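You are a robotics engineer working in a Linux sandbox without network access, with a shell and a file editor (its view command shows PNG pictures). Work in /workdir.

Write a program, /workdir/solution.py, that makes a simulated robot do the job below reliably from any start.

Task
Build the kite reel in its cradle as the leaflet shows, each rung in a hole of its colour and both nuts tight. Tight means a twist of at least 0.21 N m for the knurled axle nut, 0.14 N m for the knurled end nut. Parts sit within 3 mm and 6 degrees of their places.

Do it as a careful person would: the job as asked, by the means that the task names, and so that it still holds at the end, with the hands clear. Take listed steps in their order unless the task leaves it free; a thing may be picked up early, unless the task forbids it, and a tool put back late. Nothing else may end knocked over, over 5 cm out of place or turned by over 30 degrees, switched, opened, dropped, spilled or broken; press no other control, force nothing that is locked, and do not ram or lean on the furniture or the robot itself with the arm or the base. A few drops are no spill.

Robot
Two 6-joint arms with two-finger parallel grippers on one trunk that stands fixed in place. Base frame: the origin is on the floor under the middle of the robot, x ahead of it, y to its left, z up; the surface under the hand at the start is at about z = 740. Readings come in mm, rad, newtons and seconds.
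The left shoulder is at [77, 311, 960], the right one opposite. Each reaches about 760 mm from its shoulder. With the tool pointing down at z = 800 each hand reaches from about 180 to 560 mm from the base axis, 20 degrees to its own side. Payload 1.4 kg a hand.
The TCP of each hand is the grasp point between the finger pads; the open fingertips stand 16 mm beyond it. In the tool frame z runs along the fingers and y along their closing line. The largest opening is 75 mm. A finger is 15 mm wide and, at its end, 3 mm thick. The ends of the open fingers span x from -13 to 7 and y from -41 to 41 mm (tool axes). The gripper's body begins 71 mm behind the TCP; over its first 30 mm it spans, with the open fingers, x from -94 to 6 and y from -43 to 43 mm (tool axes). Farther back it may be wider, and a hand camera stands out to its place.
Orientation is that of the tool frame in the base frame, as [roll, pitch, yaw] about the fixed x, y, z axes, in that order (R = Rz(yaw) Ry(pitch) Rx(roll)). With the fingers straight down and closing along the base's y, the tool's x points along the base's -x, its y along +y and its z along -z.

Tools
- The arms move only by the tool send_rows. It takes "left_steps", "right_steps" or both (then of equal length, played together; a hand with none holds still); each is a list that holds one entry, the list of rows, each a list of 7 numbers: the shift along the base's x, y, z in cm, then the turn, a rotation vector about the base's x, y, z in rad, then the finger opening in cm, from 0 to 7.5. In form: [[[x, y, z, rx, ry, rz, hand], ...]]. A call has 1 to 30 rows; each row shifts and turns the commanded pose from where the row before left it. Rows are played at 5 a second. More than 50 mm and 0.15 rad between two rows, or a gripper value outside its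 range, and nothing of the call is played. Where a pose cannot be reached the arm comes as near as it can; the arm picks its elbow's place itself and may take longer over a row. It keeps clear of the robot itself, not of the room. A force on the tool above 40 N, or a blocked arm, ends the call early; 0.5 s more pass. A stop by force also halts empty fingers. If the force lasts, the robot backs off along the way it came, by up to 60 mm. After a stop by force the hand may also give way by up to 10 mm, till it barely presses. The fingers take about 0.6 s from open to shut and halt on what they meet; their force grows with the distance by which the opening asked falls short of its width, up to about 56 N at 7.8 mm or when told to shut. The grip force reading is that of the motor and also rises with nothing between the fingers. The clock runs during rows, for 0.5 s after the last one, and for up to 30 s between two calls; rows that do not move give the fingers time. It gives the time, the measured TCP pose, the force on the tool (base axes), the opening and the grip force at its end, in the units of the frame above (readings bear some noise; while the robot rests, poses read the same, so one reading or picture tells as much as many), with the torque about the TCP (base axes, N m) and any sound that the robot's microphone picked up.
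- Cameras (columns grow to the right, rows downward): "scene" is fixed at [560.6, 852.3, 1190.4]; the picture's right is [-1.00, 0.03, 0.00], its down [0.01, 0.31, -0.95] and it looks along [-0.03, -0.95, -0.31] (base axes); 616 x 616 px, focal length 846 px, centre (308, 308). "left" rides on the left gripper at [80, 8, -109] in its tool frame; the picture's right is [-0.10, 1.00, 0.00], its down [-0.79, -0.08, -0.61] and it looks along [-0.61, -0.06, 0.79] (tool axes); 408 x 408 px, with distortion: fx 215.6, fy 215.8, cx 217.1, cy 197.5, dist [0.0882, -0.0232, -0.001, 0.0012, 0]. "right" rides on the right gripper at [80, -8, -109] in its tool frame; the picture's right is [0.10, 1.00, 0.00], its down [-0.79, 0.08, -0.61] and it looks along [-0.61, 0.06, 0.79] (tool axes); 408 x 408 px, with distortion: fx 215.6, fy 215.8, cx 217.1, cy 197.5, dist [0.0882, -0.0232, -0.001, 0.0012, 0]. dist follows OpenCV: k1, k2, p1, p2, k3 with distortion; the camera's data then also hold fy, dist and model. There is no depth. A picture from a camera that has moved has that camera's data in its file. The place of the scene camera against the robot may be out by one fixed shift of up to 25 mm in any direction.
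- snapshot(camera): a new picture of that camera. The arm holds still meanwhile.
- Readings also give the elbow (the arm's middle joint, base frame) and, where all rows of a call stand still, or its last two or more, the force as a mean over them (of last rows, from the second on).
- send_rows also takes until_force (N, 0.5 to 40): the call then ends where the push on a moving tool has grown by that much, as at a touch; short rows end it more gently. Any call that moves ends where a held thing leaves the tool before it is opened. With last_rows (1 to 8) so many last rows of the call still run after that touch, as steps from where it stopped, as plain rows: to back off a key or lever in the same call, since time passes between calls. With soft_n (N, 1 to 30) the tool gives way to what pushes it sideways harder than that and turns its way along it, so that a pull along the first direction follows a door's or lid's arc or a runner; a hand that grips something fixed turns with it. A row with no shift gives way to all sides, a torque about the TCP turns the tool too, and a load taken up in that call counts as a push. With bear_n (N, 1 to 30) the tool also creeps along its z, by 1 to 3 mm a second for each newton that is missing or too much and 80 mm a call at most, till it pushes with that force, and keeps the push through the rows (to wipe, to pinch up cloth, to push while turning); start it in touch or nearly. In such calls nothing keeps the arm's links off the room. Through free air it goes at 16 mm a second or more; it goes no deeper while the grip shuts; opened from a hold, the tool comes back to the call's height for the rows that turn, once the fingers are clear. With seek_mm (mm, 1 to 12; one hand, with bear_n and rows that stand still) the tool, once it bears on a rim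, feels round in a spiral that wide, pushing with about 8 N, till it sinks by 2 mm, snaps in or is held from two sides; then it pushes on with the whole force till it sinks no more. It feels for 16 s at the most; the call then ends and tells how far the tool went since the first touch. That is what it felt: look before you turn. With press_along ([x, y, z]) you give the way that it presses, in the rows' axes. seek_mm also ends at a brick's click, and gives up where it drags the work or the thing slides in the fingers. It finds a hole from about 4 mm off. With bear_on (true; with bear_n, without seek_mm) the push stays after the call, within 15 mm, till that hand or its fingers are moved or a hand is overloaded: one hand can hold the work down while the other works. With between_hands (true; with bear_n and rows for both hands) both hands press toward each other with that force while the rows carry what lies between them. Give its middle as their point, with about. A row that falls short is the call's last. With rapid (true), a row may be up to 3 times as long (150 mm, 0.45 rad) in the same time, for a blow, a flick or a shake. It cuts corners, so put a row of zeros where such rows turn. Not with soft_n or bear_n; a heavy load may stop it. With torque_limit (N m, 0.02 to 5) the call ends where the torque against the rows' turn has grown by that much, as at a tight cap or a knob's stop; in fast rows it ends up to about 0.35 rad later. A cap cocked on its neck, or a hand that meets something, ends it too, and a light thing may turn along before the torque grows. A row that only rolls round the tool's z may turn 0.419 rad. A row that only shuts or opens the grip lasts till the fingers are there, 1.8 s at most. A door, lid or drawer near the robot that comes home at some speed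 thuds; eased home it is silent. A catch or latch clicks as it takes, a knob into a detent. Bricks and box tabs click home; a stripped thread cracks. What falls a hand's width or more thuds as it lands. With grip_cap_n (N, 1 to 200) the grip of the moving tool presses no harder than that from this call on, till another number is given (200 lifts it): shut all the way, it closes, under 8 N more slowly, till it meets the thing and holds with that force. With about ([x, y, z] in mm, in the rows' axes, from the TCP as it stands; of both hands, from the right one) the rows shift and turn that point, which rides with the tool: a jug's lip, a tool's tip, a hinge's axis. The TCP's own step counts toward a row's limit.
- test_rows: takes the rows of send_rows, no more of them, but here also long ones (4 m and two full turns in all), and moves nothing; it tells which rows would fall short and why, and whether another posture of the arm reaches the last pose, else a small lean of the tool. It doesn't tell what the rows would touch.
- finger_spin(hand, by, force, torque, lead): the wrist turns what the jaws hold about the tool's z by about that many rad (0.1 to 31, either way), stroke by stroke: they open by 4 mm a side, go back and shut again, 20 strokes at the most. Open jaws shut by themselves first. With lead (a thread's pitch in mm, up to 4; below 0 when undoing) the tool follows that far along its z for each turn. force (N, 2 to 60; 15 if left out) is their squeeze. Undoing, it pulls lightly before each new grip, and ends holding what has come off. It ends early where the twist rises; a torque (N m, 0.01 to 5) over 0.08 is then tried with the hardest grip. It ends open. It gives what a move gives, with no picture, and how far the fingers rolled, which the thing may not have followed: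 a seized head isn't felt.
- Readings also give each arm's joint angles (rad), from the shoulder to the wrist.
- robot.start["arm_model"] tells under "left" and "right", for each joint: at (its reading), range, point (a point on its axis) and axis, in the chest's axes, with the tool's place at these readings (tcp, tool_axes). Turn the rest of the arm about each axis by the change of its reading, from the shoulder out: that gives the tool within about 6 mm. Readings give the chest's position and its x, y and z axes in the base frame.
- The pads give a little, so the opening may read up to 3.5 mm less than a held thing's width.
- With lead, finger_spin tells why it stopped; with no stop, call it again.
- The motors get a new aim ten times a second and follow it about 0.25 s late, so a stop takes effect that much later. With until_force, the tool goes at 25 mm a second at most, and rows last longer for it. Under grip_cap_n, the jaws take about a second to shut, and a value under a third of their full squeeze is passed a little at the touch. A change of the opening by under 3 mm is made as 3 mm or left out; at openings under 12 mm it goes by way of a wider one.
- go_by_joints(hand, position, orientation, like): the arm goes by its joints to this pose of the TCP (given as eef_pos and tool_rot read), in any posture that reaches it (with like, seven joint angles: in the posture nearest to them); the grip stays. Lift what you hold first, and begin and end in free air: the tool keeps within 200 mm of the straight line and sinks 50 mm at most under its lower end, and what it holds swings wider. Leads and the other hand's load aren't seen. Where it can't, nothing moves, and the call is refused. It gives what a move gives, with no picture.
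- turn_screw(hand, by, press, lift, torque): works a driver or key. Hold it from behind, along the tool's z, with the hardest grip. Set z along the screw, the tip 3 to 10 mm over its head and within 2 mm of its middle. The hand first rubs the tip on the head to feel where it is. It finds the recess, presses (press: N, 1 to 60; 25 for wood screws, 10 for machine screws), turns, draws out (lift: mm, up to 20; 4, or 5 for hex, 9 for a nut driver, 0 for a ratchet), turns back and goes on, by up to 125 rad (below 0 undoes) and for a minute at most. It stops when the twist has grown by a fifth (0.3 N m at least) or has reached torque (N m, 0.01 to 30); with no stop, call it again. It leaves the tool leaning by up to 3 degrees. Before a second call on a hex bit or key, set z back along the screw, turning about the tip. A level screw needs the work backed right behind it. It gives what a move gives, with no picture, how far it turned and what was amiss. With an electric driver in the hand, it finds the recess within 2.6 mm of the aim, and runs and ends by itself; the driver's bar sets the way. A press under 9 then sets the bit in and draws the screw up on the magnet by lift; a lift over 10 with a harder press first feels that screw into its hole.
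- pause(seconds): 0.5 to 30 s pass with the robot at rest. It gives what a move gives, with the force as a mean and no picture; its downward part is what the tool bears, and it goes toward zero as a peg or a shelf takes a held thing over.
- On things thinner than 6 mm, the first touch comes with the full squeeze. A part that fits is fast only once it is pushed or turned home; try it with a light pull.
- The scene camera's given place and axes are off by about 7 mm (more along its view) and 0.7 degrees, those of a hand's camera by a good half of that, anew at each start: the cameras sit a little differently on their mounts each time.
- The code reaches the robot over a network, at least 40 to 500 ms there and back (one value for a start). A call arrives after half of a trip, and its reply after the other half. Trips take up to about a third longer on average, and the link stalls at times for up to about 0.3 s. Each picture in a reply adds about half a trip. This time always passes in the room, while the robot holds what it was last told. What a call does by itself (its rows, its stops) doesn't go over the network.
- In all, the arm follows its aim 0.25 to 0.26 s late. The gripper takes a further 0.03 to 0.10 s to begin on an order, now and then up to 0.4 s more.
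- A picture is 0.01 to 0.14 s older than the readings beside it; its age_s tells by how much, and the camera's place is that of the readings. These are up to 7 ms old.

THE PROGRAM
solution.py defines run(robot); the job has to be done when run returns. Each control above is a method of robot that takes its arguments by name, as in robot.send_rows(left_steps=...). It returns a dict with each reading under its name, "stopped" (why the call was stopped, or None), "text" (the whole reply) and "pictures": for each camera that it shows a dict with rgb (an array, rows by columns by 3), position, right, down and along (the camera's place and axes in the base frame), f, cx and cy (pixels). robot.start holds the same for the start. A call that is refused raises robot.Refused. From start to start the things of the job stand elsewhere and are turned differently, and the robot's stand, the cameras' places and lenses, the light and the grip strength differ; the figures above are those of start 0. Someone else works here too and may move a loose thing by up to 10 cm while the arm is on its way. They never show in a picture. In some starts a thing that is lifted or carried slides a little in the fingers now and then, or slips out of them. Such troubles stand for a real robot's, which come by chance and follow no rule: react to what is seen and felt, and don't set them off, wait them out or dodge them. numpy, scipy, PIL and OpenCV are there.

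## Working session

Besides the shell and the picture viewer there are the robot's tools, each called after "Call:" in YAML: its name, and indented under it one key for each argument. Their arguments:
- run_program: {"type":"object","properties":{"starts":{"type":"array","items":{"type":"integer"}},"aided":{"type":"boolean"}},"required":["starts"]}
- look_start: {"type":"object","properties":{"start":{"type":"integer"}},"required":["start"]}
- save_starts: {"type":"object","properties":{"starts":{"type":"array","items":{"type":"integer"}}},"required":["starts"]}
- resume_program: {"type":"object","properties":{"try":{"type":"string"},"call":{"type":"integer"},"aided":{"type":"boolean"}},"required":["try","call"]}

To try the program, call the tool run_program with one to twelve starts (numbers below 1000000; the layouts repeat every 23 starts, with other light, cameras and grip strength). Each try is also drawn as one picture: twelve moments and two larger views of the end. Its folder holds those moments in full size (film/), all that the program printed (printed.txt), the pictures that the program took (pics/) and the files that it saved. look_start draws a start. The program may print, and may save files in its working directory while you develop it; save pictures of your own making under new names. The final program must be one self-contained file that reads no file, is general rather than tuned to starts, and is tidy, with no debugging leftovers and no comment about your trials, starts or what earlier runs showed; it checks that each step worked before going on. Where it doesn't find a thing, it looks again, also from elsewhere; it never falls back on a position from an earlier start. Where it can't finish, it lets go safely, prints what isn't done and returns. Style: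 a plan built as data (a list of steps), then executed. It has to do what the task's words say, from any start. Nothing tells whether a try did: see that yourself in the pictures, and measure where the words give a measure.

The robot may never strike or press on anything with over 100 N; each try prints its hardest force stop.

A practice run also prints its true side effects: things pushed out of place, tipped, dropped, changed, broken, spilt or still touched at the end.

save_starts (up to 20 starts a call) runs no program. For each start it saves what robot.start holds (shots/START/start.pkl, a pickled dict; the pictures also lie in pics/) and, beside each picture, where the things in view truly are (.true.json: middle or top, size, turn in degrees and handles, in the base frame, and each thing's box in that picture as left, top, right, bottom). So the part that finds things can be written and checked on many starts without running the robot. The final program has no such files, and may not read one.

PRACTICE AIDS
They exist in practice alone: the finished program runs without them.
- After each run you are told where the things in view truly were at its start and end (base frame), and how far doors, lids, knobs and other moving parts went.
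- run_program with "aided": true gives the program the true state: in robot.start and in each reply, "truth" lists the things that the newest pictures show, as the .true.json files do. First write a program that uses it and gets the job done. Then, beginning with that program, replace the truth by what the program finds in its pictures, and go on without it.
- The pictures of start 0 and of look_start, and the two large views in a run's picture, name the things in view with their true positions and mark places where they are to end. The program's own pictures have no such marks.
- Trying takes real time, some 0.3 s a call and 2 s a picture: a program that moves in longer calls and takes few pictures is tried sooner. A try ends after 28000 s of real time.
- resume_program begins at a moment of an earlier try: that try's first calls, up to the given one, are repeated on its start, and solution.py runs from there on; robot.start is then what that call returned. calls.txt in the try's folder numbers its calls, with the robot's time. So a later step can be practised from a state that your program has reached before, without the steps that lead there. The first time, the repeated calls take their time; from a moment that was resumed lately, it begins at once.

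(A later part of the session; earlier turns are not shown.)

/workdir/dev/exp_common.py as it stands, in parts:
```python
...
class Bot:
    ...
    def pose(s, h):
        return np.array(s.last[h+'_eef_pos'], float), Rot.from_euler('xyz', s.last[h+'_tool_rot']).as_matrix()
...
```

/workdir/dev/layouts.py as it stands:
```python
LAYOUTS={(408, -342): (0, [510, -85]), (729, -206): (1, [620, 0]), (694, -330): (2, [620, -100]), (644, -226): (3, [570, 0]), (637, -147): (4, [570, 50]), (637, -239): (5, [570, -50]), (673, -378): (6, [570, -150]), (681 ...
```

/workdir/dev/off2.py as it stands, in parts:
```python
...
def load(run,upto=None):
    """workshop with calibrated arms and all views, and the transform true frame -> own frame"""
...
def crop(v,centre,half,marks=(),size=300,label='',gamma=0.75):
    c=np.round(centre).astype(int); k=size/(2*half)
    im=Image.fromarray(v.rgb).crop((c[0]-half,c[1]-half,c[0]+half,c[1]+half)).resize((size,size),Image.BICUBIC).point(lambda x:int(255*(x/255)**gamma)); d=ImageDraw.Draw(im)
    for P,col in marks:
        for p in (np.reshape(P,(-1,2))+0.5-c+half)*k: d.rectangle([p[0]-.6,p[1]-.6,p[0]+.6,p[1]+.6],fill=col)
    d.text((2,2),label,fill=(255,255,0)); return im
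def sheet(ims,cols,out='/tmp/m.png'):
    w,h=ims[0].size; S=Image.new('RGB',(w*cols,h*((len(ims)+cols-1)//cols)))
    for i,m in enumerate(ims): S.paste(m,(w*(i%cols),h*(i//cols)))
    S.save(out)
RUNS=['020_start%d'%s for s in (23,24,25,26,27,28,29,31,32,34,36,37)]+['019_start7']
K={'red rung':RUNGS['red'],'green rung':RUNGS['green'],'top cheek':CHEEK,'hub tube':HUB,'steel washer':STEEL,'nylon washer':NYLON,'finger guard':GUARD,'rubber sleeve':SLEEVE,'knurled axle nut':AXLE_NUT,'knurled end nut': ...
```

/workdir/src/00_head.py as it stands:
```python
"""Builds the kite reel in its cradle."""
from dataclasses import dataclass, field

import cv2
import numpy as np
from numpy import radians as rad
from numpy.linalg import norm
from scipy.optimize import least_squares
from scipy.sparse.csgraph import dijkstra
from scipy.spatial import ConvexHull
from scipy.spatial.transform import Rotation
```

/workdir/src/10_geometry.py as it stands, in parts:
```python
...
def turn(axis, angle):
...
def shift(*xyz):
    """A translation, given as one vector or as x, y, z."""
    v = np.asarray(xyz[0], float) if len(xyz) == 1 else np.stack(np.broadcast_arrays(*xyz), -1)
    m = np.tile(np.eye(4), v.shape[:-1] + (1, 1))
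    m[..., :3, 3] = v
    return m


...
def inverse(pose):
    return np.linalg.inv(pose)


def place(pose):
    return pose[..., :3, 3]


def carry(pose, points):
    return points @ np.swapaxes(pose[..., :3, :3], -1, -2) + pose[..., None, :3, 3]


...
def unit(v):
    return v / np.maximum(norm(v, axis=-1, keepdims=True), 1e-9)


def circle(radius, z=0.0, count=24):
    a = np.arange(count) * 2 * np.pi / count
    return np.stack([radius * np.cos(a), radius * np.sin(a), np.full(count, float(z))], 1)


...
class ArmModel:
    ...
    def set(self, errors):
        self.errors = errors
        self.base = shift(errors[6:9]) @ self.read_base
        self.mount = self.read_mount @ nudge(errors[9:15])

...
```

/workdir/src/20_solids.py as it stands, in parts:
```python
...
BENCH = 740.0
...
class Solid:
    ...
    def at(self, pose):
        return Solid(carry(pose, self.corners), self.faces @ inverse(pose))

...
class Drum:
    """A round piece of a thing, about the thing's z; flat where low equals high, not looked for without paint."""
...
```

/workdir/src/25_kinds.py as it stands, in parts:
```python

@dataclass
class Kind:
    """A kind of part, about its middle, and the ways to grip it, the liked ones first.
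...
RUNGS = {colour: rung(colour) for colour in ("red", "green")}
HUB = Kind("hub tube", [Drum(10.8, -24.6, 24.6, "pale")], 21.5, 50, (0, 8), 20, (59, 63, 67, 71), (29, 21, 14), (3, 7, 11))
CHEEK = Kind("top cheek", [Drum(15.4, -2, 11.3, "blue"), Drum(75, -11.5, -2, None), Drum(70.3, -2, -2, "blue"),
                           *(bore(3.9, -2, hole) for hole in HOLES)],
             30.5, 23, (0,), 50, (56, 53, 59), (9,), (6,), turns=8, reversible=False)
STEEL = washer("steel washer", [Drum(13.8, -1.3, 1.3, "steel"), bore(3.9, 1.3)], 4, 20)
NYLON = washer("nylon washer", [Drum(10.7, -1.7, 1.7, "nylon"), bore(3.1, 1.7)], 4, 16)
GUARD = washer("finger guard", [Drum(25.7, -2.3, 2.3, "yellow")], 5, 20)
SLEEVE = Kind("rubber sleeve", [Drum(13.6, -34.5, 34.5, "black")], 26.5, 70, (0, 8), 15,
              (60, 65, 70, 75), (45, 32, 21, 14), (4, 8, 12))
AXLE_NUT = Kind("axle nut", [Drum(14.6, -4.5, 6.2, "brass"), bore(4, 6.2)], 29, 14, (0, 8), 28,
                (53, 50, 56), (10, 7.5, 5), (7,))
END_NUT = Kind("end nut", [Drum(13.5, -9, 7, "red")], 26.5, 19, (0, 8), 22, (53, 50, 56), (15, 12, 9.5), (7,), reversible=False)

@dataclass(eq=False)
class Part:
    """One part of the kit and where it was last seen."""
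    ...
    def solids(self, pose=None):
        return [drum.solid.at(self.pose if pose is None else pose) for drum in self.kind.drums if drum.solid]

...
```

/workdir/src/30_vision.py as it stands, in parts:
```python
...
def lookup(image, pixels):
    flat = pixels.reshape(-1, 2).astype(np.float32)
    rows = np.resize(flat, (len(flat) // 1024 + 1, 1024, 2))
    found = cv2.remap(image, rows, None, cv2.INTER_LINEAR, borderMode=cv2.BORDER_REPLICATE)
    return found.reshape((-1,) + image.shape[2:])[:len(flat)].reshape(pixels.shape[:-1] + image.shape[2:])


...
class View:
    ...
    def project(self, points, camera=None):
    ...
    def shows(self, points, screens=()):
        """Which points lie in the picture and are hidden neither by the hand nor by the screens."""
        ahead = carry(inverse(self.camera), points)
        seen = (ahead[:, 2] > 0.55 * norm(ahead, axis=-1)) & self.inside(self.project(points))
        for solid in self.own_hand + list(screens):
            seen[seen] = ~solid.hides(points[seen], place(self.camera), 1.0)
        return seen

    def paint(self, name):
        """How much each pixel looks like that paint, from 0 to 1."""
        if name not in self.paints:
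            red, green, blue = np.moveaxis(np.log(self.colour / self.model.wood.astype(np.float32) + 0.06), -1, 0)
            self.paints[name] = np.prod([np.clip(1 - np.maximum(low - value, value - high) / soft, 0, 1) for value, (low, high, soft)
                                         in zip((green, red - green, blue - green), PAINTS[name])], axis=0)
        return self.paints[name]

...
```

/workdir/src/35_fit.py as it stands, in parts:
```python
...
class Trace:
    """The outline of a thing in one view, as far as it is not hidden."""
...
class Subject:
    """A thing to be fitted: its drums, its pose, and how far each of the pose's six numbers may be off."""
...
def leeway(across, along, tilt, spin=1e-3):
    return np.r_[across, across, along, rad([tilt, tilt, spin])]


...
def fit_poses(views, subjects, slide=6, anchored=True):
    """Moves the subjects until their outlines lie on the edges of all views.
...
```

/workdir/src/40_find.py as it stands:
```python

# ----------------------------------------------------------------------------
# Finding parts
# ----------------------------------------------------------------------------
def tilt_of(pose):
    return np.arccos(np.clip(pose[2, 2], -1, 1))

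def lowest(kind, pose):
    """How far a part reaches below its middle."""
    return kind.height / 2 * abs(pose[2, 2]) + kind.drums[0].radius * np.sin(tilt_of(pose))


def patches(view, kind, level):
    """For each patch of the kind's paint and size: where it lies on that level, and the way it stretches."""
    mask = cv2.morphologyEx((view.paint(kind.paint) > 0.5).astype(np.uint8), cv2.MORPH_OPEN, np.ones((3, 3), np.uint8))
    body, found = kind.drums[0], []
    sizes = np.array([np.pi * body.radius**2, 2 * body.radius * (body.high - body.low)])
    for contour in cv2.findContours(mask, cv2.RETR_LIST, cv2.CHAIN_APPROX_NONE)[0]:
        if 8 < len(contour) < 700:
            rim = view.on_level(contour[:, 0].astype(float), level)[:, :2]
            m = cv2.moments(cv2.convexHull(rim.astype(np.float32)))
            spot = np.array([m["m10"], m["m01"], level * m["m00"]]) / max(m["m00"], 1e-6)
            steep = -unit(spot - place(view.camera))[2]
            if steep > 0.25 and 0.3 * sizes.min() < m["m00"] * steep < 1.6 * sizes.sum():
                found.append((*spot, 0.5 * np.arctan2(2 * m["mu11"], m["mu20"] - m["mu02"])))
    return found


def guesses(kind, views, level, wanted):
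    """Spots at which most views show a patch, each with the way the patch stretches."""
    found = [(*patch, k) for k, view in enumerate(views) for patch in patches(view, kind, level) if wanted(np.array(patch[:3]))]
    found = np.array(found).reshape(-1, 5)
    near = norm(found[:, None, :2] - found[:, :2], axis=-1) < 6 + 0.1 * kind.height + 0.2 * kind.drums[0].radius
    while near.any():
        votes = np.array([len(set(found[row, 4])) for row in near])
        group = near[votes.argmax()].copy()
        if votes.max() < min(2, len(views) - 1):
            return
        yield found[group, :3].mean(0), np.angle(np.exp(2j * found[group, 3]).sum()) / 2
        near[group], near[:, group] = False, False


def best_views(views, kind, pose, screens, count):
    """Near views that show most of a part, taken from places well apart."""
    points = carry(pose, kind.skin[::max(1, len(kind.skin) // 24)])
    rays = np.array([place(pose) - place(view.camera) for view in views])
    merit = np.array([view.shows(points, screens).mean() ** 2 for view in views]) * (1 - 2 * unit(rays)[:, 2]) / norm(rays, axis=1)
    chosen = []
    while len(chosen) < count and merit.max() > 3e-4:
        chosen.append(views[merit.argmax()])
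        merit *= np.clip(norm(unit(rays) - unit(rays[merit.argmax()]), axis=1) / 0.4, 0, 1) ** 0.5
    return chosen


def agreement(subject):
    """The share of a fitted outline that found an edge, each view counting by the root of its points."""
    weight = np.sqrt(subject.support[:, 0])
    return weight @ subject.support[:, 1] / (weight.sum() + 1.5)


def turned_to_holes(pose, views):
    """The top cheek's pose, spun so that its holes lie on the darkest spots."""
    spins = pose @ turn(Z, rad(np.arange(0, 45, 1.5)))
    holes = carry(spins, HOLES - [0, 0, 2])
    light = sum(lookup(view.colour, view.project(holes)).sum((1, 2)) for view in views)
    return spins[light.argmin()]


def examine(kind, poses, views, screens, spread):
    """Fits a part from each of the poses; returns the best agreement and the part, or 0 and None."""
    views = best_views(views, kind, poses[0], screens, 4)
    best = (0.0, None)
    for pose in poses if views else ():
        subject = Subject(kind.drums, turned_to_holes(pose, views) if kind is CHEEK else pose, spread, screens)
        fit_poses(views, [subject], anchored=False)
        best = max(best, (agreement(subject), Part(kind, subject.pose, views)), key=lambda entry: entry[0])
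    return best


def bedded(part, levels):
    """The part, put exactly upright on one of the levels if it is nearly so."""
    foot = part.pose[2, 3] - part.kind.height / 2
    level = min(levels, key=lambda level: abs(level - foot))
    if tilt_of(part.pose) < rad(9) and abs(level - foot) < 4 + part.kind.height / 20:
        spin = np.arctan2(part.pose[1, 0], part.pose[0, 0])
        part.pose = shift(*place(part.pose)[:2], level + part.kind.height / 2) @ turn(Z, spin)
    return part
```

View /tmp/m.png

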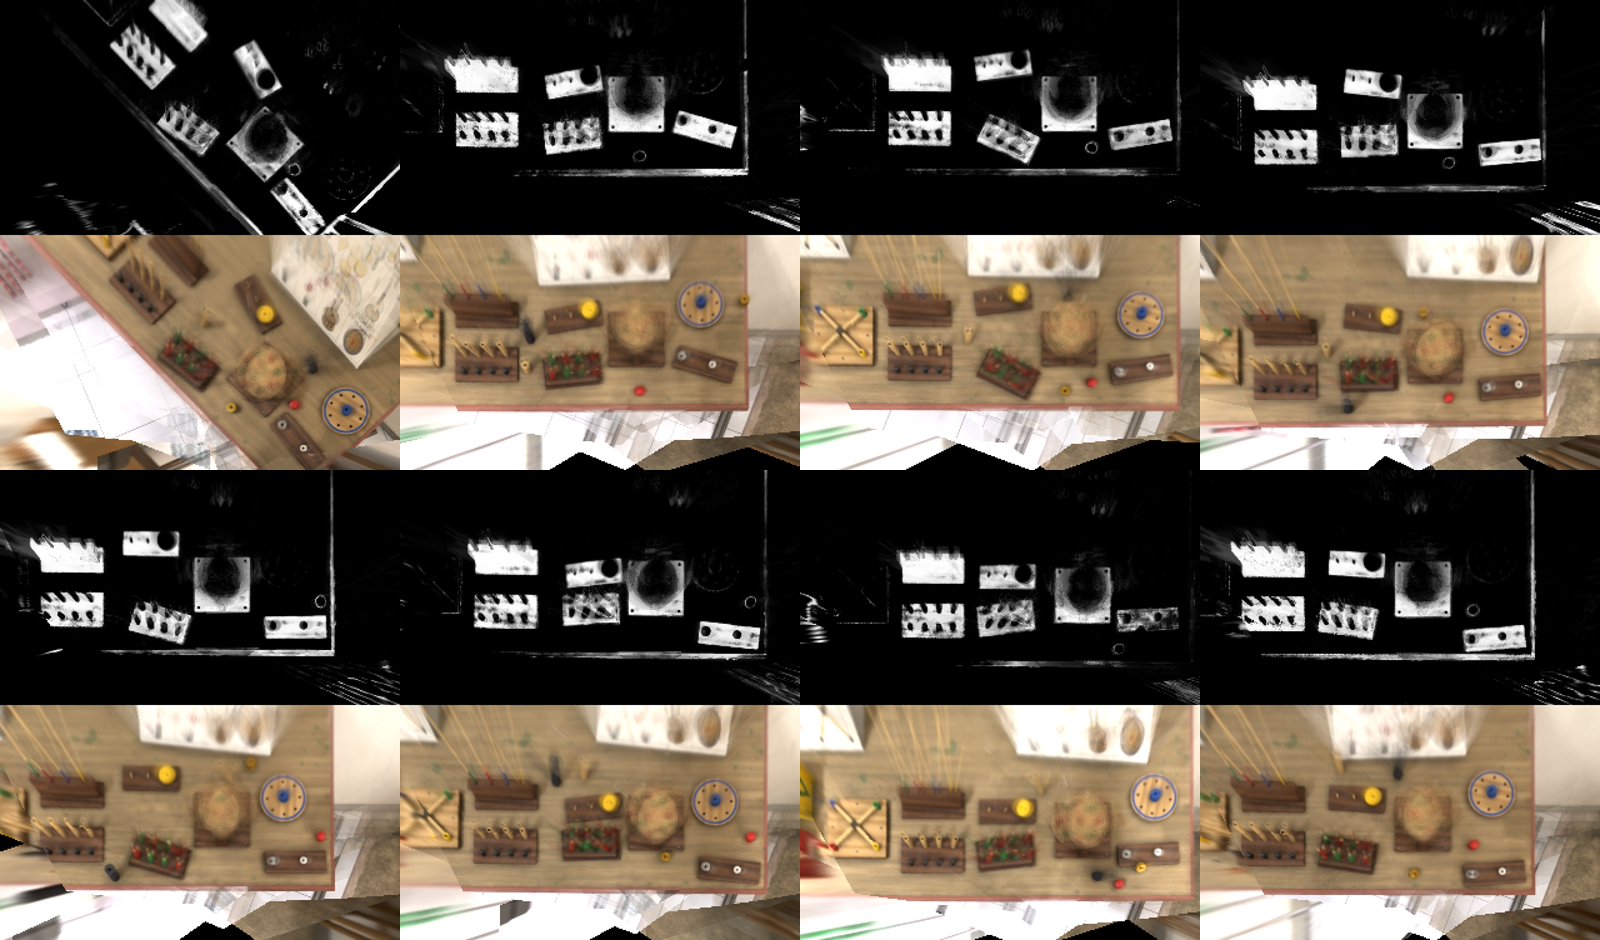

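```bash
cd /workdir && python - <<'E'
import re
p='src/40_find.py'; s=open(p).read()
s=s.replace('''    mask = cv2.morphologyEx((view.paint(kind.paint) > 0.5).astype(np.uint8), cv2.MORPH_OPEN, np.ones((3, 3), np.uint8))
    body, found = kind.drums[0], []
    sizes = np.array([np.pi * body.radius**2, 2 * body.radius * (body.high - body.low)])
    for contour in cv2.findContours(mask, cv2.RETR_LIST, cv2.CHAIN_APPROX_NONE)[0]:
        if 8 < len(contour) < 700:
''','''    painted, light = view.paint(kind.paint) > 0.5, view.colour[..., 1] / view.model.wood[1]
    masks = [cv2.morphologyEx(mask.astype(np.uint8), cv2.MORPH_OPEN, np.ones((3, 3), np.uint8))
             for mask in [painted] + [painted & (light > floor) for floor in (0.75, 1.0) if kind is HUB]]
    body, found = kind.drums[0], []
    sizes = np.array([np.pi * body.radius**2, 2 * body.radius * (body.high - body.low)])
    for contour in (c for mask in masks for c in cv2.findContours(mask, cv2.RETR_LIST, cv2.CHAIN_APPROX_NONE)[0]):
        if 8 < len(contour) < 700:
''')
s+='''

def stances(kind):
    """For each way a part may lie: the level of its middle and its turns for a patch that stretches along x."""
    for rest in kind.rests:
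        yield BENCH + rest + kind.height / 2, [np.eye(4)]
    if kind in (AXLE_NUT, END_NUT):
        yield BENCH + 5 + kind.height / 2, [turn(Z, a) @ turn(Y, rad(28)) for a in rad(np.arange(0, 360, 60))]
    if kind.height > 0.45 * kind.width and kind is not CHEEK:
        headings = (0, 90) if kind.reversible else (0, 90, 180, 270)
        yield BENCH + kind.radius, [turn(Z, a) @ turn(Y, np.pi / 2) for a in rad(headings)]


def apart(a, b):
    """Whether two parts can both be there."""
    return norm(place(a.pose) - place(b.pose)) > 0.8 * (a.kind.radius + b.kind.radius) * (1 - 0.5 * tilt_of(a.pose) / np.pi)


def find(kind, count, views, wanted, screens):
    """Up to that many parts of a kind that the views agree on, the surest first."""
    found = []
    for level, turns in stances(kind):
        if sum(score > SURE[count > 1] for score, _ in found) >= count:
            break
        for spot, stretch in islice(guesses(kind, views, level, wanted), 2 * count + 3):
            poses = [shift(spot) @ turn(Z, stretch) @ pose for pose in turns]
            score, part = examine(kind, poses, views, screens, leeway(4, 3, 8 if kind.height < 20 else 4, 3 * (kind is CHEEK) + 1e-3))
            if part and wanted(place(part.pose)) and part.pose[2, 3] - lowest(kind, part.pose) > BENCH - 5:
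                found.append((score, part))
        ranked, found = sorted(found, key=lambda entry: -entry[0]), []
        for score, part in ranked:
            found += [(score, part)] if score > 0.6 * SURE[count > 1] and all(apart(part, other) for _, other in found) else []
    return [(score, bedded(part, BENCH + np.array(kind.rests))) for score, part in found[:count]]


# ----------------------------------------------------------------------------
# The bench from above
# ----------------------------------------------------------------------------
CELL = 4.0
GRID = shift(*np.meshgrid(np.arange(200, 950, CELL), np.arange(-520, 760, CELL), indexing="ij"), BENCH + 8)[..., :3, 3]
CRADLE_HALF = 89.0
WORK_RADIUS = 480.0


def blot(radius):
    return cv2.getStructuringElement(cv2.MORPH_ELLIPSE, (2 * int(radius / CELL) + 1,) * 2)


class BenchMap:
    """Where the boards lie and where the bench is bare. Boards far from the reel belong to another job."""

    def __init__(self, views, disc):
        total = np.zeros(GRID.shape[:2] + (5,))
        for view in views:
            seen = view.shows(GRID.reshape(-1, 3)).reshape(GRID.shape[:2])
            rays = place(view.camera) - GRID[seen]
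            layers = np.dstack([view.colour / view.model.wood, view.paint("board"), np.ones(view.colour.shape[:2])])
            pixels = view.project(GRID[seen])
            values = np.c_[lookup(layers[..., :4].astype(np.float32), pixels), np.ones(len(pixels))]
            total[seen] += values * (rays[:, 2] ** 3 / norm(rays, axis=1) ** 5)[:, None]
        mean = total[..., :4] / np.maximum(total[..., 4:], 1e-12)
        local = carry(inverse(disc), GRID)[..., :2]
        cradle = np.abs(local).max(-1) < CRADLE_HALF
        mask = ((mean[..., 3] > 0.3) & (np.abs(local).max(-1) > CRADLE_HALF + 6)).astype(np.uint8)
        self.ours, self.theirs = np.zeros((2,) + cradle.shape, np.uint8)
        for contour in cv2.findContours(cv2.morphologyEx(mask, cv2.MORPH_CLOSE, blot(4)), cv2.RETR_EXTERNAL, cv2.CHAIN_APPROX_NONE)[0]:
            cv2.fillPoly(mask, [contour], 1)
        mask = cv2.morphologyEx(cv2.morphologyEx(mask, cv2.MORPH_CLOSE, blot(4)), cv2.MORPH_OPEN, blot(12))
        for contour in cv2.findContours(mask, cv2.RETR_EXTERNAL, cv2.CHAIN_APPROX_NONE)[0]:
            column, row = contour[:, 0].mean(0).astype(int)
            if cv2.contourArea(contour) * CELL**2 > 2500:
                cv2.fillPoly(self.ours if norm(local[row, column]) < 400 else self.theirs, [cv2.convexHull(contour)], 1)
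        self.cradle, self.reel = cradle, place(disc)
        shade = np.log(mean[..., :3] + 0.06)
        shade -= np.median(shade[(norm(local, axis=-1) < 250) & ~cradle & (self.ours == 0)], axis=0)
        bare = (np.abs(shade[..., 1]) < 0.45) & (np.abs(shade - shade[..., 1:2]).max(-1) < 0.14) & ~cradle & (self.ours + self.theirs == 0)
        self.room = CELL * cv2.distanceTransform(bare.astype(np.uint8), cv2.DIST_L2, 5)

    def wanted(self, spot):
        """Whether a part of this job can lie there."""
        row, column = np.clip(np.round((spot - GRID[0, 0])[:2] / CELL).astype(int), 0, np.array(GRID.shape[:2]) - 1)
        return 60 < norm((spot - self.reel)[:2]) < WORK_RADIUS and not self.theirs[row, column]

    def points(self, flat_spots):
        """Obstacles: our boards with room for pegs and sockets except round flat parts, and what stands on the others."""
        def dots(mask, every):
            inner = cv2.erode(mask, blot(4)) > 0
            inner[::every, ::every] = False
            return GRID[(mask > 0) & ~inner]

        boards = dots(self.ours, 2)
        near_flat = (norm(boards[:, None, :2] - flat_spots[:, :2], axis=-1) < 46).any(-1)
        others = dots(self.theirs, 4)[::2]
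        behind = others[norm(others[:, :2], axis=1) > 0][others[:, 0] > self.reel[0]]
        return np.vstack([boards, boards[~near_flat] + [0, 0, 17], dots(self.cradle.astype(np.uint8), 3) + [0, 0, 5],
                          *(others + [0, 0, z] for z in range(0, 100, 18)), *(behind[::2] + [0, 0, z] for z in range(115, 420, 30))])
'''
s=s.replace('''# ----------------------------------------------------------------------------
def tilt_of''','''# ----------------------------------------------------------------------------
SURE = (0.62, 0.40)


def tilt_of''')
open(p,'w').write(s)
p='src/00_head.py'; s=open(p).read()
s=s.replace("from dataclasses import dataclass, field\n","from dataclasses import dataclass, field\nfrom itertools import islice, product\n")
open(p,'w').write(s)
p='src/25_kinds.py'; s=open(p).read()
s=s.replace("@dataclass\nclass Kind","@dataclass(eq=False)\nclass Kind")
open(p,'w').write(s)
E
cat > /tmp/o.py <<'E'
exec(open('/workdir/dev/off2.py').read())
ims=[]
for run in RUNS:
    w=load(run); t0=time.time()
    M=BenchMap(w.views,w.disc); t1=time.time()
    a=np.zeros(M.ours.shape+(3,),np.uint8); a[...,1]=np.clip(M.room*4,0,200); a[M.ours>0]=(255,255,255); a[M.theirs>0]=(255,0,0); a[M.cradle]=(0,0,255)
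    parts=[]; out=[]
    for kind,count in [(CHEEK,1),(GUARD,1),(SLEEVE,1),(RUNGS['red'],4),(RUNGS['green'],4),(AXLE_NUT,1),(END_NUT,1),(HUB,1),(NYLON,1),(STEEL,1)]:
        screens=[s for p in parts for s in p.solids()]+[Drum(75,-45,0,None).solid.at(w.disc)]
        f=find(kind,count,w.views,lambda s:M.wanted(s) and all(norm((s-place(p.pose))[:2])>p.kind.radius+0.5*kind.radius for p in parts),screens)
        parts+=[p for _,p in f]
        T=[t for t in w.truth if K[t['name']] is kind]
        e=[min(norm(t['at']-place(p.pose)) for t in T) for _,p in f]
        out.append('%s %s%s e%.1f%s'%(kind.name[:3],'' if len(f)==count else 'MISS',' '.join('%.2f'%s for s,_ in f[-1:]),max(e+[0]),''.join(' T%d/%d'%(np.degrees(tilt_of(p.pose)),T[0]['tilt']) for _,p in f if tilt_of(p.pose)>0.01 or T[0]['tilt'])))
    for p in parts:
        r,c=((place(p.pose)-GRID[0,0])[:2]/CELL).round().astype(int); cv2.circle(a,(c,r),int(p.kind.radius/CELL),(255,0,255),1)
    print(run[4:],'%.0f %.0f'%(t1-t0,time.time()-t1),len(M.points(np.zeros((1,3)))),' | '.join(out),flush=True)
    ims.append(Image.fromarray(a[::-1,::-1]))
sheet(ims,4)
E
python /tmp/o.py
```

```text
start23 2 8 4061 top 0.54 e3.6 | fin 0.80 e1.1 | rub 0.64 e0.3 | red 0.61 e2.7 | gre 0.59 e2.0 | axl 0.86 e1.4 | end 0.74 e2.3 | hub 0.77 e0.2 | nyl 0.85 e3.3 | ste 0.86 e1.2
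start24 1 9 4283 top 0.53 e0.5 | fin 0.90 e1.5 | rub 0.82 e1.2 | red 0.55 e1.7 | gre 0.59 e1.1 | axl 0.65 e1.3 | end 0.85 e1.3 | hub MISS e0.0 | nyl 0.89 e0.6 | ste 0.81 e0.5
start25 1 8 4143 top 0.55 e1.4 | fin 0.92 e1.0 | rub 0.84 e0.4 | red 0.33 e5.8 | gre 0.54 e1.5 | axl 0.86 e0.3 | end 0.82 e0.8 | hub 0.74 e1.5 | nyl 0.76 e0.5 | ste 0.88 e0.8
start26 1 6 4047 top 0.57 e1.1 | fin 0.92 e0.6 | rub 0.68 e1.5 | red 0.57 e1.3 | gre 0.57 e1.4 | axl 0.73 e1.1 | end 0.83 e0.7 | hub 0.71 e2.6 | nyl 0.76 e0.5 | ste 0.83 e0.6
start27 1 7 4092 top 0.72 e0.9 | fin 0.88 e1.7 | rub 0.66 e2.8 | red 0.55 e1.6 | gre 0.62 e1.8 | axl 0.76 e0.9 | end 0.79 e1.3 | hub 0.72 e0.8 | nyl 0.89 e0.8 | ste 0.84 e1.0
start28 1 8 4011 top 0.70 e0.8 | fin 0.91 e1.3 | rub 0.84 e1.2 | red 0.64 e1.3 | gre 0.61 e0.9 | axl 0.81 e0.8 | end 0.83 e1.1 | hub 0.76 e0.7 | nyl 0.90 e2.0 | ste 0.91 e0.3
start29 1 8 3688 top MISS e0.0 | fin 0.91 e1.0 | rub 0.82 e1.7 | red 0.62 e1.9 | gre 0.54 e2.0 | axl 0.82 e1.1 T39/40 | end 0.82 e0.9 | hub 0.71 e1.8 | nyl 0.82 e0.9 | ste 0.82 e1.1
start31 1 8 4239 top 0.68 e0.6 | fin 0.88 e1.0 | rub 0.85 e0.7 | red MISS0.50 e1.6 | gre 0.59 e1.4 | axl 0.84 e0.4 | end 0.83 e2.1 | hub 0.66 e1.5 | nyl 0.88 e1.5 | ste 0.89 e1.4
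start32 1 8 3991 top MISS e0.0 | fin 0.93 e1.4 | rub 0.83 e0.7 | red 0.64 e1.0 | gre 0.65 e0.9 | axl 0.75 e1.1 | end 0.83 e2.4 | hub MISS e0.0 | nyl 0.81 e1.4 | ste 0.83 e1.8
start34 1 7 3978 top 0.56 e0.6 | fin 0.80 e1.7 | rub 0.87 e2.1 | red 0.56 e3.1 | gre 0.53 e2.6 | axl 0.80 e0.9 | end 0.74 e3.2 T19/25 | hub 0.82 e3.8 | nyl 0.89 e1.1 | ste 0.83 e1.1
start36 1 8 4132 top 0.40 e1.6 | fin 0.82 e1.3 | rub 0.87 e1.4 | red 0.64 e1.3 | gre 0.60 e1.4 | axl 0.84 e1.4 | end 0.75 e1.4 | hub 0.73 e0.7 | nyl 0.78 e1.3 | ste 0.85 e1.2
start37 2 8 4196 top 0.53 e1.1 | fin 0.87 e1.9 | rub 0.86 e0.9 | red 0.65 e1.2 | gre 0.62 e1.7 | axl 0.80 e0.5 | end 0.64 e5.5 T0/28 | hub 0.74 e0.5 | nyl 0.91 e0.9 | ste 0.83 e0.8
start7 1 9 4112 top 0.76 e1.3 | fin 0.88 e0.5 | rub 0.89 e2.5 | red MISS0.51 e1.3 | gre 0.37 e4.0 | axl 0.72 e1.4 | end 0.83 e1.8 | hub 0.78 e1.8 | nyl 0.87 e0.6 | ste 0.86 e0.4
```

View /tmp/m.png

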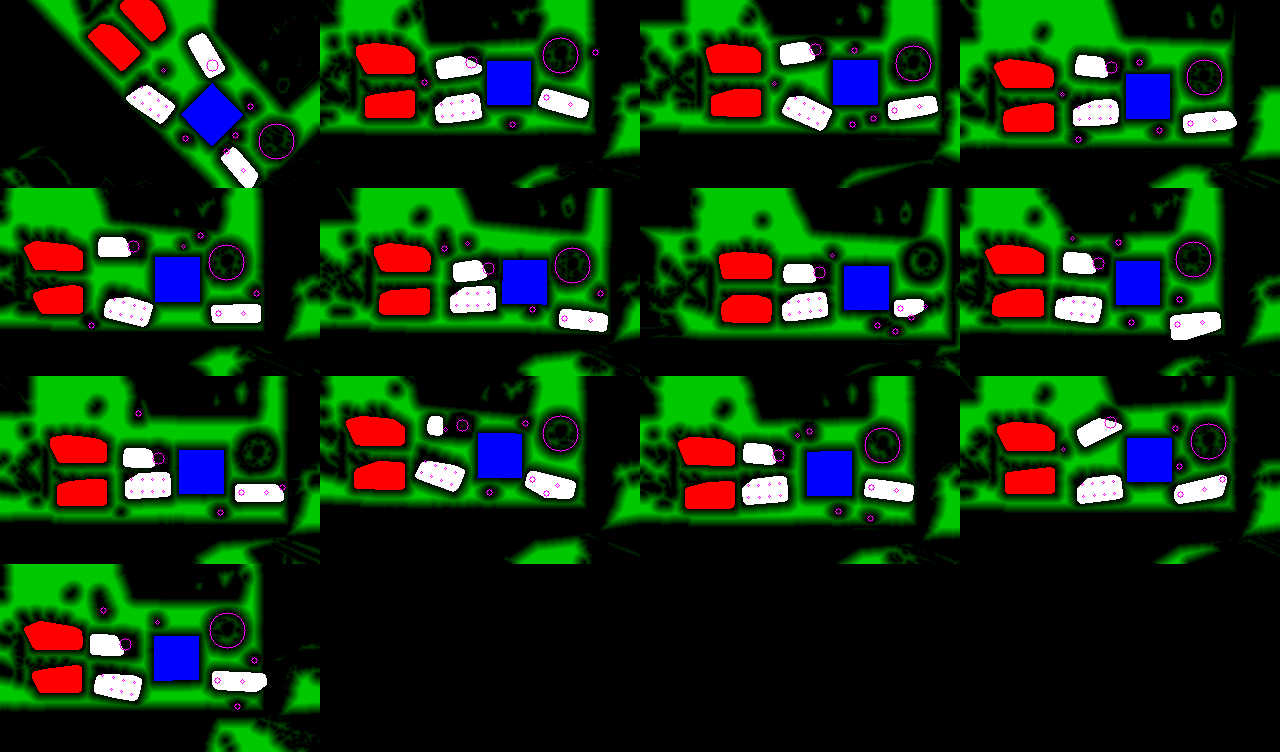

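```bash
cd /workdir && cat > /tmp/o2.py <<'E'
exec(open('/workdir/dev/off2.py').read())
ims=[]
for run,kind in [('020_start29',CHEEK),('020_start32',CHEEK),('020_start24',HUB),('020_start32',HUB),('020_start31',RUNGS['red']),('019_start7',RUNGS['red'])]:
    w=load(run); M=BenchMap(w.views,w.disc)
    T=[t for t in w.truth if K[t['name']] is kind]
    level,_=next(stances(kind))
    G=list(islice(guesses(kind,w.views,level,M.wanted),16))
    print(run,kind.name,[ '%.0f'%min(norm(t['at']-g[0]) for t in T) for g in G])
    for t in T:
        for st in ([min(G,key=lambda g:norm(t['at']-g[0]))[0]]):
            sc,p=examine(kind,[shift(st)],w.views,[],leeway(4,3,4,3*(kind is CHEEK)+1e-3))
            print('   guess off %.0f'%norm(st-t['at']),'score %.2f err %.1f'%(sc,norm(place(p.pose)-t['at'])))
        if kind is not RUNGS['red'] or norm(place(p.pose)-t['at'])>4:
            for v in p.views:
                tr=Trace(v,kind.drums,p.pose); ims.append(crop(v,v.project(t['at']),70 if kind is CHEEK else 40,[(v.project(carry(p.pose,tr.points)),(255,0,255))],size=260,label=run[4:]))
sheet(ims,6)
E
python /tmp/o2.py
```

```text
020_start29 top cheek ['10']
   guess off 10 score 0.34 err 0.9
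020_start32 top cheek ['11']
   guess off 11 score 0.33 err 0.9
020_start24 hub tube ['407', '351', '306', '466', '537', '8', '573', '516', '389', '331', '496', '408', '420', '543', '451', '562']
   guess off 8 score 0.69 err 1.3
020_start32 hub tube ['391', '419', '438', '420', '317', '669', '448', '371', '549', '451', '598', '637', '5', '427', '410', '552']
   guess off 5 score 0.75 err 0.7
020_start31 red rung ['233', '345', '6', '258', '5', '2', '143', '307', '353', '17', '426', '4', '28', '344', '401']
   guess off 4 score 0.43 err 1.4
   guess off 5 score 0.64 err 0.9
   guess off 2 score 0.50 err 1.2
   guess off 6 score 0.66 err 1.5
019_start7 red rung ['418', '232', '1', '3', '7', '151', '518', '257', '23', '513', '428', '500', '11', '1', '398', '244']
   guess off 1 score 0.48 err 4.3
   guess off 3 score 0.67 err 0.6
   guess off 7 score 0.51 err 1.1
   guess off 1 score 0.69 err 1.2
```

View /tmp/m.png

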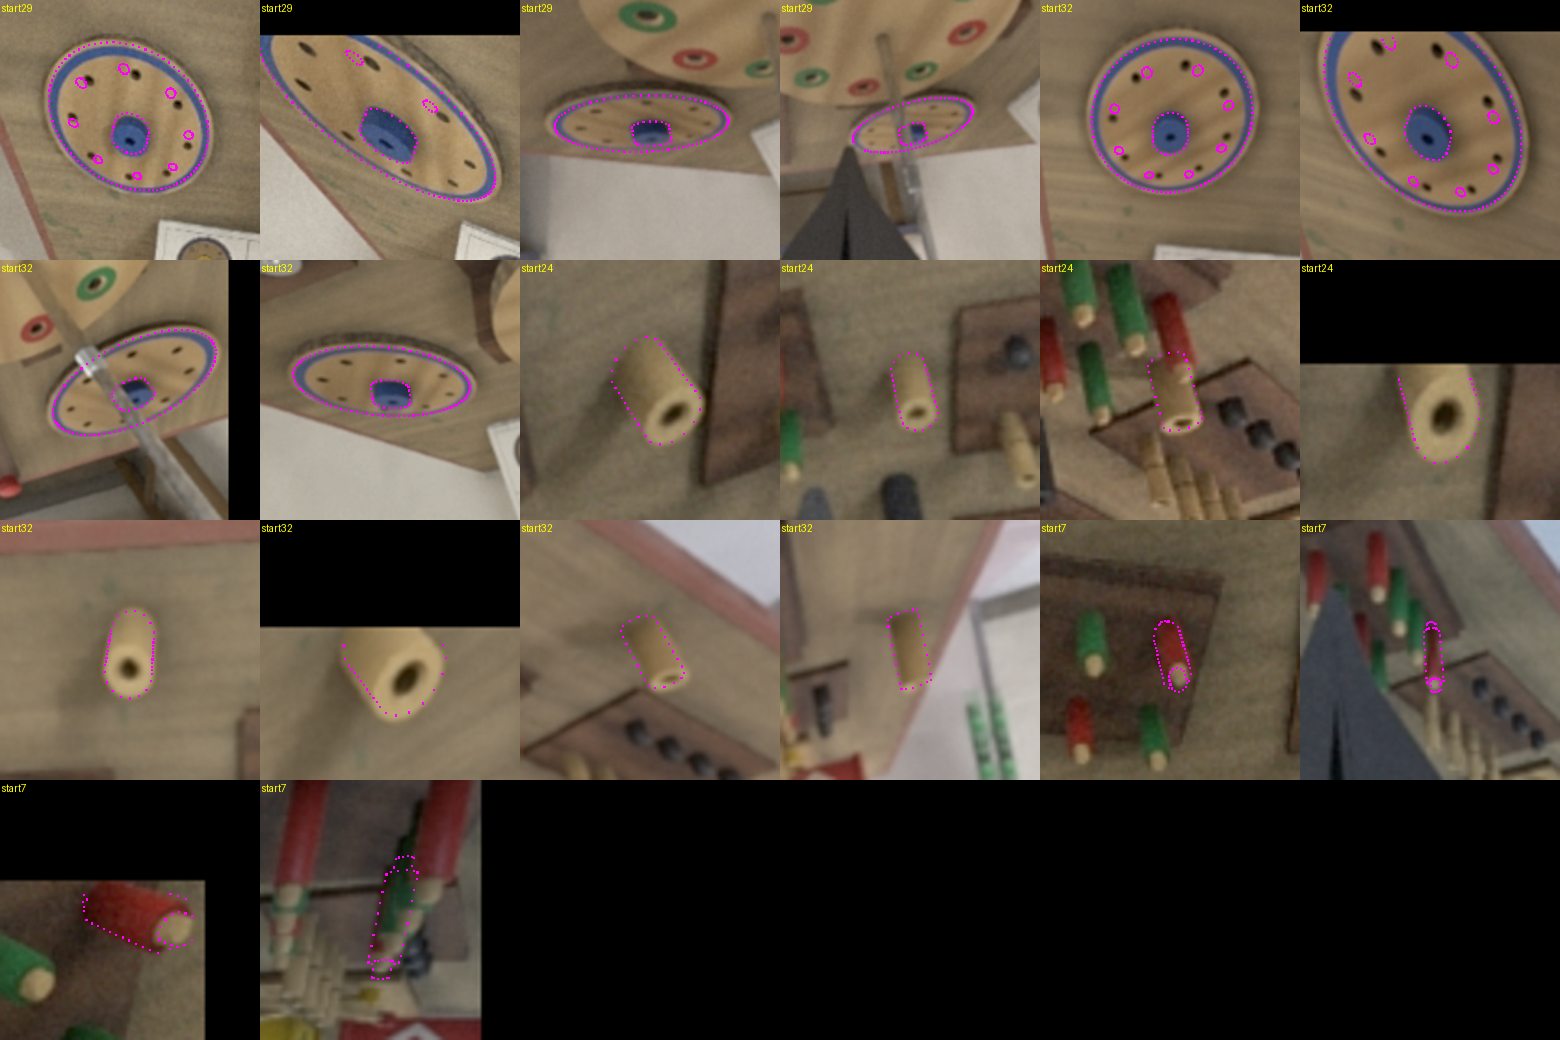

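```bash
cd /workdir && python - <<'E'
p='src/40_find.py'; s=open(p).read()
a=s.index('def guesses('); b=s.index('def best_views')
s=s[:a]+'''def guesses(kind, views, level, wanted):
    """Spots at which views show a patch, the best attested first, each with the way the patch stretches."""
    found = [(*patch, k) for k, view in enumerate(views) for patch in patches(view, kind, level) if wanted(np.array(patch[:3]))]
    found = np.array(found).reshape(-1, 5)
    near = norm(found[:, None, :2] - found[:, :2], axis=-1) < 6 + 0.1 * kind.height + 0.2 * kind.drums[0].radius
    onlookers = 3 + sum(view.shows(found[:, :3]) & (unit(place(view.camera) - found[:, :3])[:, 2] > 0.4) for view in views)
    while near.any():
        votes = np.array([len(set(found[row, 4])) for row in near])
        group = near[(votes * (votes > 1) / onlookers).argmax()].copy()
        if votes.max() < 2:
            return
        yield found[group, :3].mean(0), np.angle(np.exp(2j * found[group, 3]).sum()) / 2
        near[group], near[:, group] = False, False


'''+s[b:]
a=s.index('def examine('); b=s.index('def bedded')
s=s[:a]+'''def examine(kind, poses, views, screens):
    """Fits a part from each of the poses; returns the best agreement and the part, or 0 and None."""
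    views = best_views(views, kind, poses[0], screens, 4)
    best = (0.0, None)
    for pose in poses if views else ():
        subject = Subject(kind.drums, pose, leeway(4, 3, 8 if kind.height < 20 else 4), screens)
        fit_poses(views, [subject], anchored=False)
        if kind is CHEEK:
            subject = Subject(kind.drums, turned_to_holes(subject.pose, views), leeway(2, 2, 2, 2), screens)
            fit_poses(views, [subject], slide=0, anchored=False)
        best = max(best, (agreement(subject), Part(kind, subject.pose, views)), key=lambda entry: entry[0])
        if best[0] < 0.25 and tilt_of(pose) < 0.1:
            break
    return best


'''+s[b:]
a=s.index('def stances('); b=s.index('def apart')
s=s[:a]+'''def stances(kind):
    """For each way a part may lie: the level of its middle and its turns for a patch that stretches along x."""
    leans = [shift(0, 0, 4) @ turn(Z, a) @ turn(Y, rad(28)) for a in rad(np.arange(0, 360, 60)) if kind in (AXLE_NUT, END_NUT)]
    for rest in kind.rests:
        yield BENCH + rest + kind.height / 2, [np.eye(4)] + leans
    if kind.height > 0.45 * kind.width and kind is not CHEEK:
        headings = (0, 90) if kind.reversible else (0, 90, 180, 270)
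        yield BENCH + kind.radius, [turn(Z, a) @ turn(Y, np.pi / 2) for a in rad(headings)]


'''+s[b:]
a=s.index('def find('); b=s.index('# ----------------------------------------------------------------------------\n# The bench from above')
s=s[:a]+'''def find(kind, count, views, wanted, screens):
    """Up to that many parts of a kind that the views agree on, the surest first."""
    found, sure = [], 0.45 if kind.height > 60 or kind is CHEEK else 0.62
    tries = ([shift(spot) @ turn(Z, stretch) @ pose for pose in turns] for level, turns in stances(kind)
             for spot, stretch in islice(guesses(kind, views, level, wanted), 3 * count + 6))
    for poses in tries:
        score, part = examine(kind, poses, views, screens)
        if score > 0.7 * sure and wanted(place(part.pose)) and part.pose[2, 3] - lowest(kind, part.pose) > BENCH - 5:
            rivals = [entry for entry in found if not apart(part, entry[1])]
            if all(score > other for other, _ in rivals):
                found = sorted([entry for entry in found if entry not in rivals] + [(score, part)], key=lambda entry: -entry[0])
        if sum(score > sure for score, _ in found) >= count:
            break
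    return [(score, bedded(part, BENCH + np.array(kind.rests))) for score, part in found[:count]]


'''+s[b:]
s=s.replace("SURE = (0.62, 0.40)\n\n\n","")
s=s.replace('''view.paint("board"), np.ones(view.colour.shape[:2])])
            pixels = view.project(GRID[seen])
            values = np.c_[lookup(layers[..., :4].astype(np.float32), pixels), np.ones(len(pixels))]''','''view.paint("board")]).astype(np.float32)
            values = np.c_[lookup(layers, view.project(GRID[seen])), np.ones(len(rays))]''')
s=s.replace('''        mask = ((mean[..., 3] > 0.3) & (np.abs(local).max(-1) > CRADLE_HALF + 6)).astype(np.uint8)
''','''        mask = ((mean[..., 3] > 0.22) & (np.abs(local).max(-1) > CRADLE_HALF + 6)).astype(np.uint8)
''')
s=s.replace('''        for contour in cv2.findContours(cv2.morphologyEx(mask, cv2.MORPH_CLOSE, blot(4)), cv2.RETR_EXTERNAL, cv2.CHAIN_APPROX_NONE)[0]:
            cv2.fillPoly(mask, [contour], 1)
        mask = cv2.morphologyEx(cv2.morphologyEx(mask, cv2.MORPH_CLOSE, blot(4)), cv2.MORPH_OPEN, blot(12))
''','''        contours, nesting = cv2.findContours(mask, cv2.RETR_CCOMP, cv2.CHAIN_APPROX_NONE)
        cv2.fillPoly(mask, [c for c, inner in zip(contours, nesting[0, :, 3] >= 0) if inner and cv2.contourArea(c) * CELL**2 < 3500], 1)
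        mask = cv2.morphologyEx(mask, cv2.MORPH_OPEN, np.ones((6, 6), np.uint8), anchor=(-1, -1))
''')
s=s.replace("np.ones((6, 6), np.uint8), anchor=(-1, -1))","np.ones((5, 5), np.uint8))")
s=s.replace("behind = others[norm(others[:, :2], axis=1) > 0][others[:, 0] > self.reel[0]]","behind = others[others[:, 0] > self.reel[0]]")
open(p,'w').write(s)
E
python /tmp/o.py
```

```text
start23 2 7 4517 top 0.54 e3.0 | fin 0.80 e1.1 | rub 0.64 e0.3 | red 0.61 e2.7 | gre 0.59 e2.0 | axl 0.86 e1.4 | end 0.74 e2.3 | hub 0.77 e0.2 | nyl 0.85 e3.3 | ste 0.86 e1.2
start24 1 7 5072 top 0.53 e1.0 | fin 0.90 e1.5 | rub 0.82 e1.2 | red 0.55 e1.7 | gre 0.59 e1.1 | axl 0.65 e1.3 | end 0.85 e1.3 | hub 0.72 e1.3 | nyl 0.89 e0.6 | ste 0.81 e0.5
start25 1 13 4451 top 0.55 e1.2 | fin 0.92 e1.0 | rub 0.84 e0.4 | red 0.33 e5.8 | gre 0.54 e1.5 | axl 0.88 e0.7 | end 0.82 e0.8 | hub 0.74 e1.5 | nyl 0.76 e0.5 | ste 0.88 e0.8
start26 1 4 4195 top 0.59 e1.2 | fin 0.92 e0.6 | rub 0.68 e1.5 | red 0.57 e1.3 | gre 0.57 e1.4 | axl 0.74 e1.1 | end 0.83 e0.7 | hub 0.71 e2.6 | nyl 0.76 e0.5 | ste 0.83 e0.6
start27 1 5 4867 top 0.71 e1.2 | fin 0.88 e1.5 | rub 0.66 e2.8 | red 0.55 e1.6 | gre 0.62 e1.8 | axl 0.76 e0.9 | end 0.79 e1.3 | hub 0.72 e0.8 | nyl 0.89 e0.8 | ste 0.84 e1.0
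start28 1 6 4519 top 0.70 e1.0 | fin 0.91 e1.3 | rub 0.84 e1.2 | red 0.64 e1.3 | gre 0.61 e0.9 | axl 0.81 e0.8 | end 0.83 e1.1 | hub 0.76 e0.7 | nyl 0.90 e2.0 | ste 0.91 e0.3
start29 1 6 3989 top 0.53 e1.0 | fin 0.91 e1.0 | rub 0.82 e1.7 | red 0.62 e1.9 | gre 0.54 e2.0 | axl 0.84 e2.1 T39/40 | end 0.82 e0.9 | hub 0.71 e1.8 | nyl 0.82 e0.9 | ste 0.82 e1.1
start31 2 15 5008 top 0.68 e0.8 | fin 0.88 e1.0 | rub 0.85 e0.7 | red 0.43 e1.6 | gre 0.59 e1.4 | axl 0.84 e0.4 | end 0.83 e2.1 | hub 0.66 e1.5 | nyl 0.88 e1.5 | ste 0.89 e1.4
start32 1 5 4716 top 0.60 e0.7 | fin 0.93 e1.3 | rub 0.83 e0.7 | red 0.64 e1.0 | gre 0.65 e0.9 | axl 0.76 e1.1 | end 0.83 e2.4 | hub 0.75 e0.6 | nyl 0.81 e1.4 | ste 0.83 e1.8
start34 1 6 4832 top 0.54 e1.6 | fin 0.80 e1.7 | rub 0.87 e2.1 | red 0.56 e3.1 | gre 0.53 e2.6 | axl 0.80 e0.9 | end 0.76 e3.3 T26/25 | hub 0.82 e3.8 | nyl 0.89 e1.1 | ste 0.83 e1.1
start36 1 5 4234 top 0.59 e1.2 | fin 0.82 e1.3 | rub 0.87 e1.4 | red 0.64 e1.3 | gre 0.60 e1.4 | axl 0.84 e1.4 | end 0.79 e1.4 | hub 0.73 e0.7 | nyl 0.78 e1.3 | ste 0.85 e1.2
start37 1 7 4813 top 0.53 e1.1 | fin 0.87 e1.9 | rub 0.86 e0.9 | red 0.65 e1.2 | gre 0.62 e1.7 | axl 0.80 e0.5 | end 0.82 e1.0 T34/28 | hub 0.74 e0.5 | nyl 0.91 e0.9 | ste 0.83 e0.8
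start7 1 12 4410 top 0.75 e1.7 | fin 0.88 e0.5 | rub 0.89 e2.5 | red 0.48 e1.2 | gre 0.37 e4.0 | axl 0.72 e1.4 | end 0.83 e1.8 | hub 0.78 e1.8 | nyl 0.87 e0.6 | ste 0.86 e0.4
```

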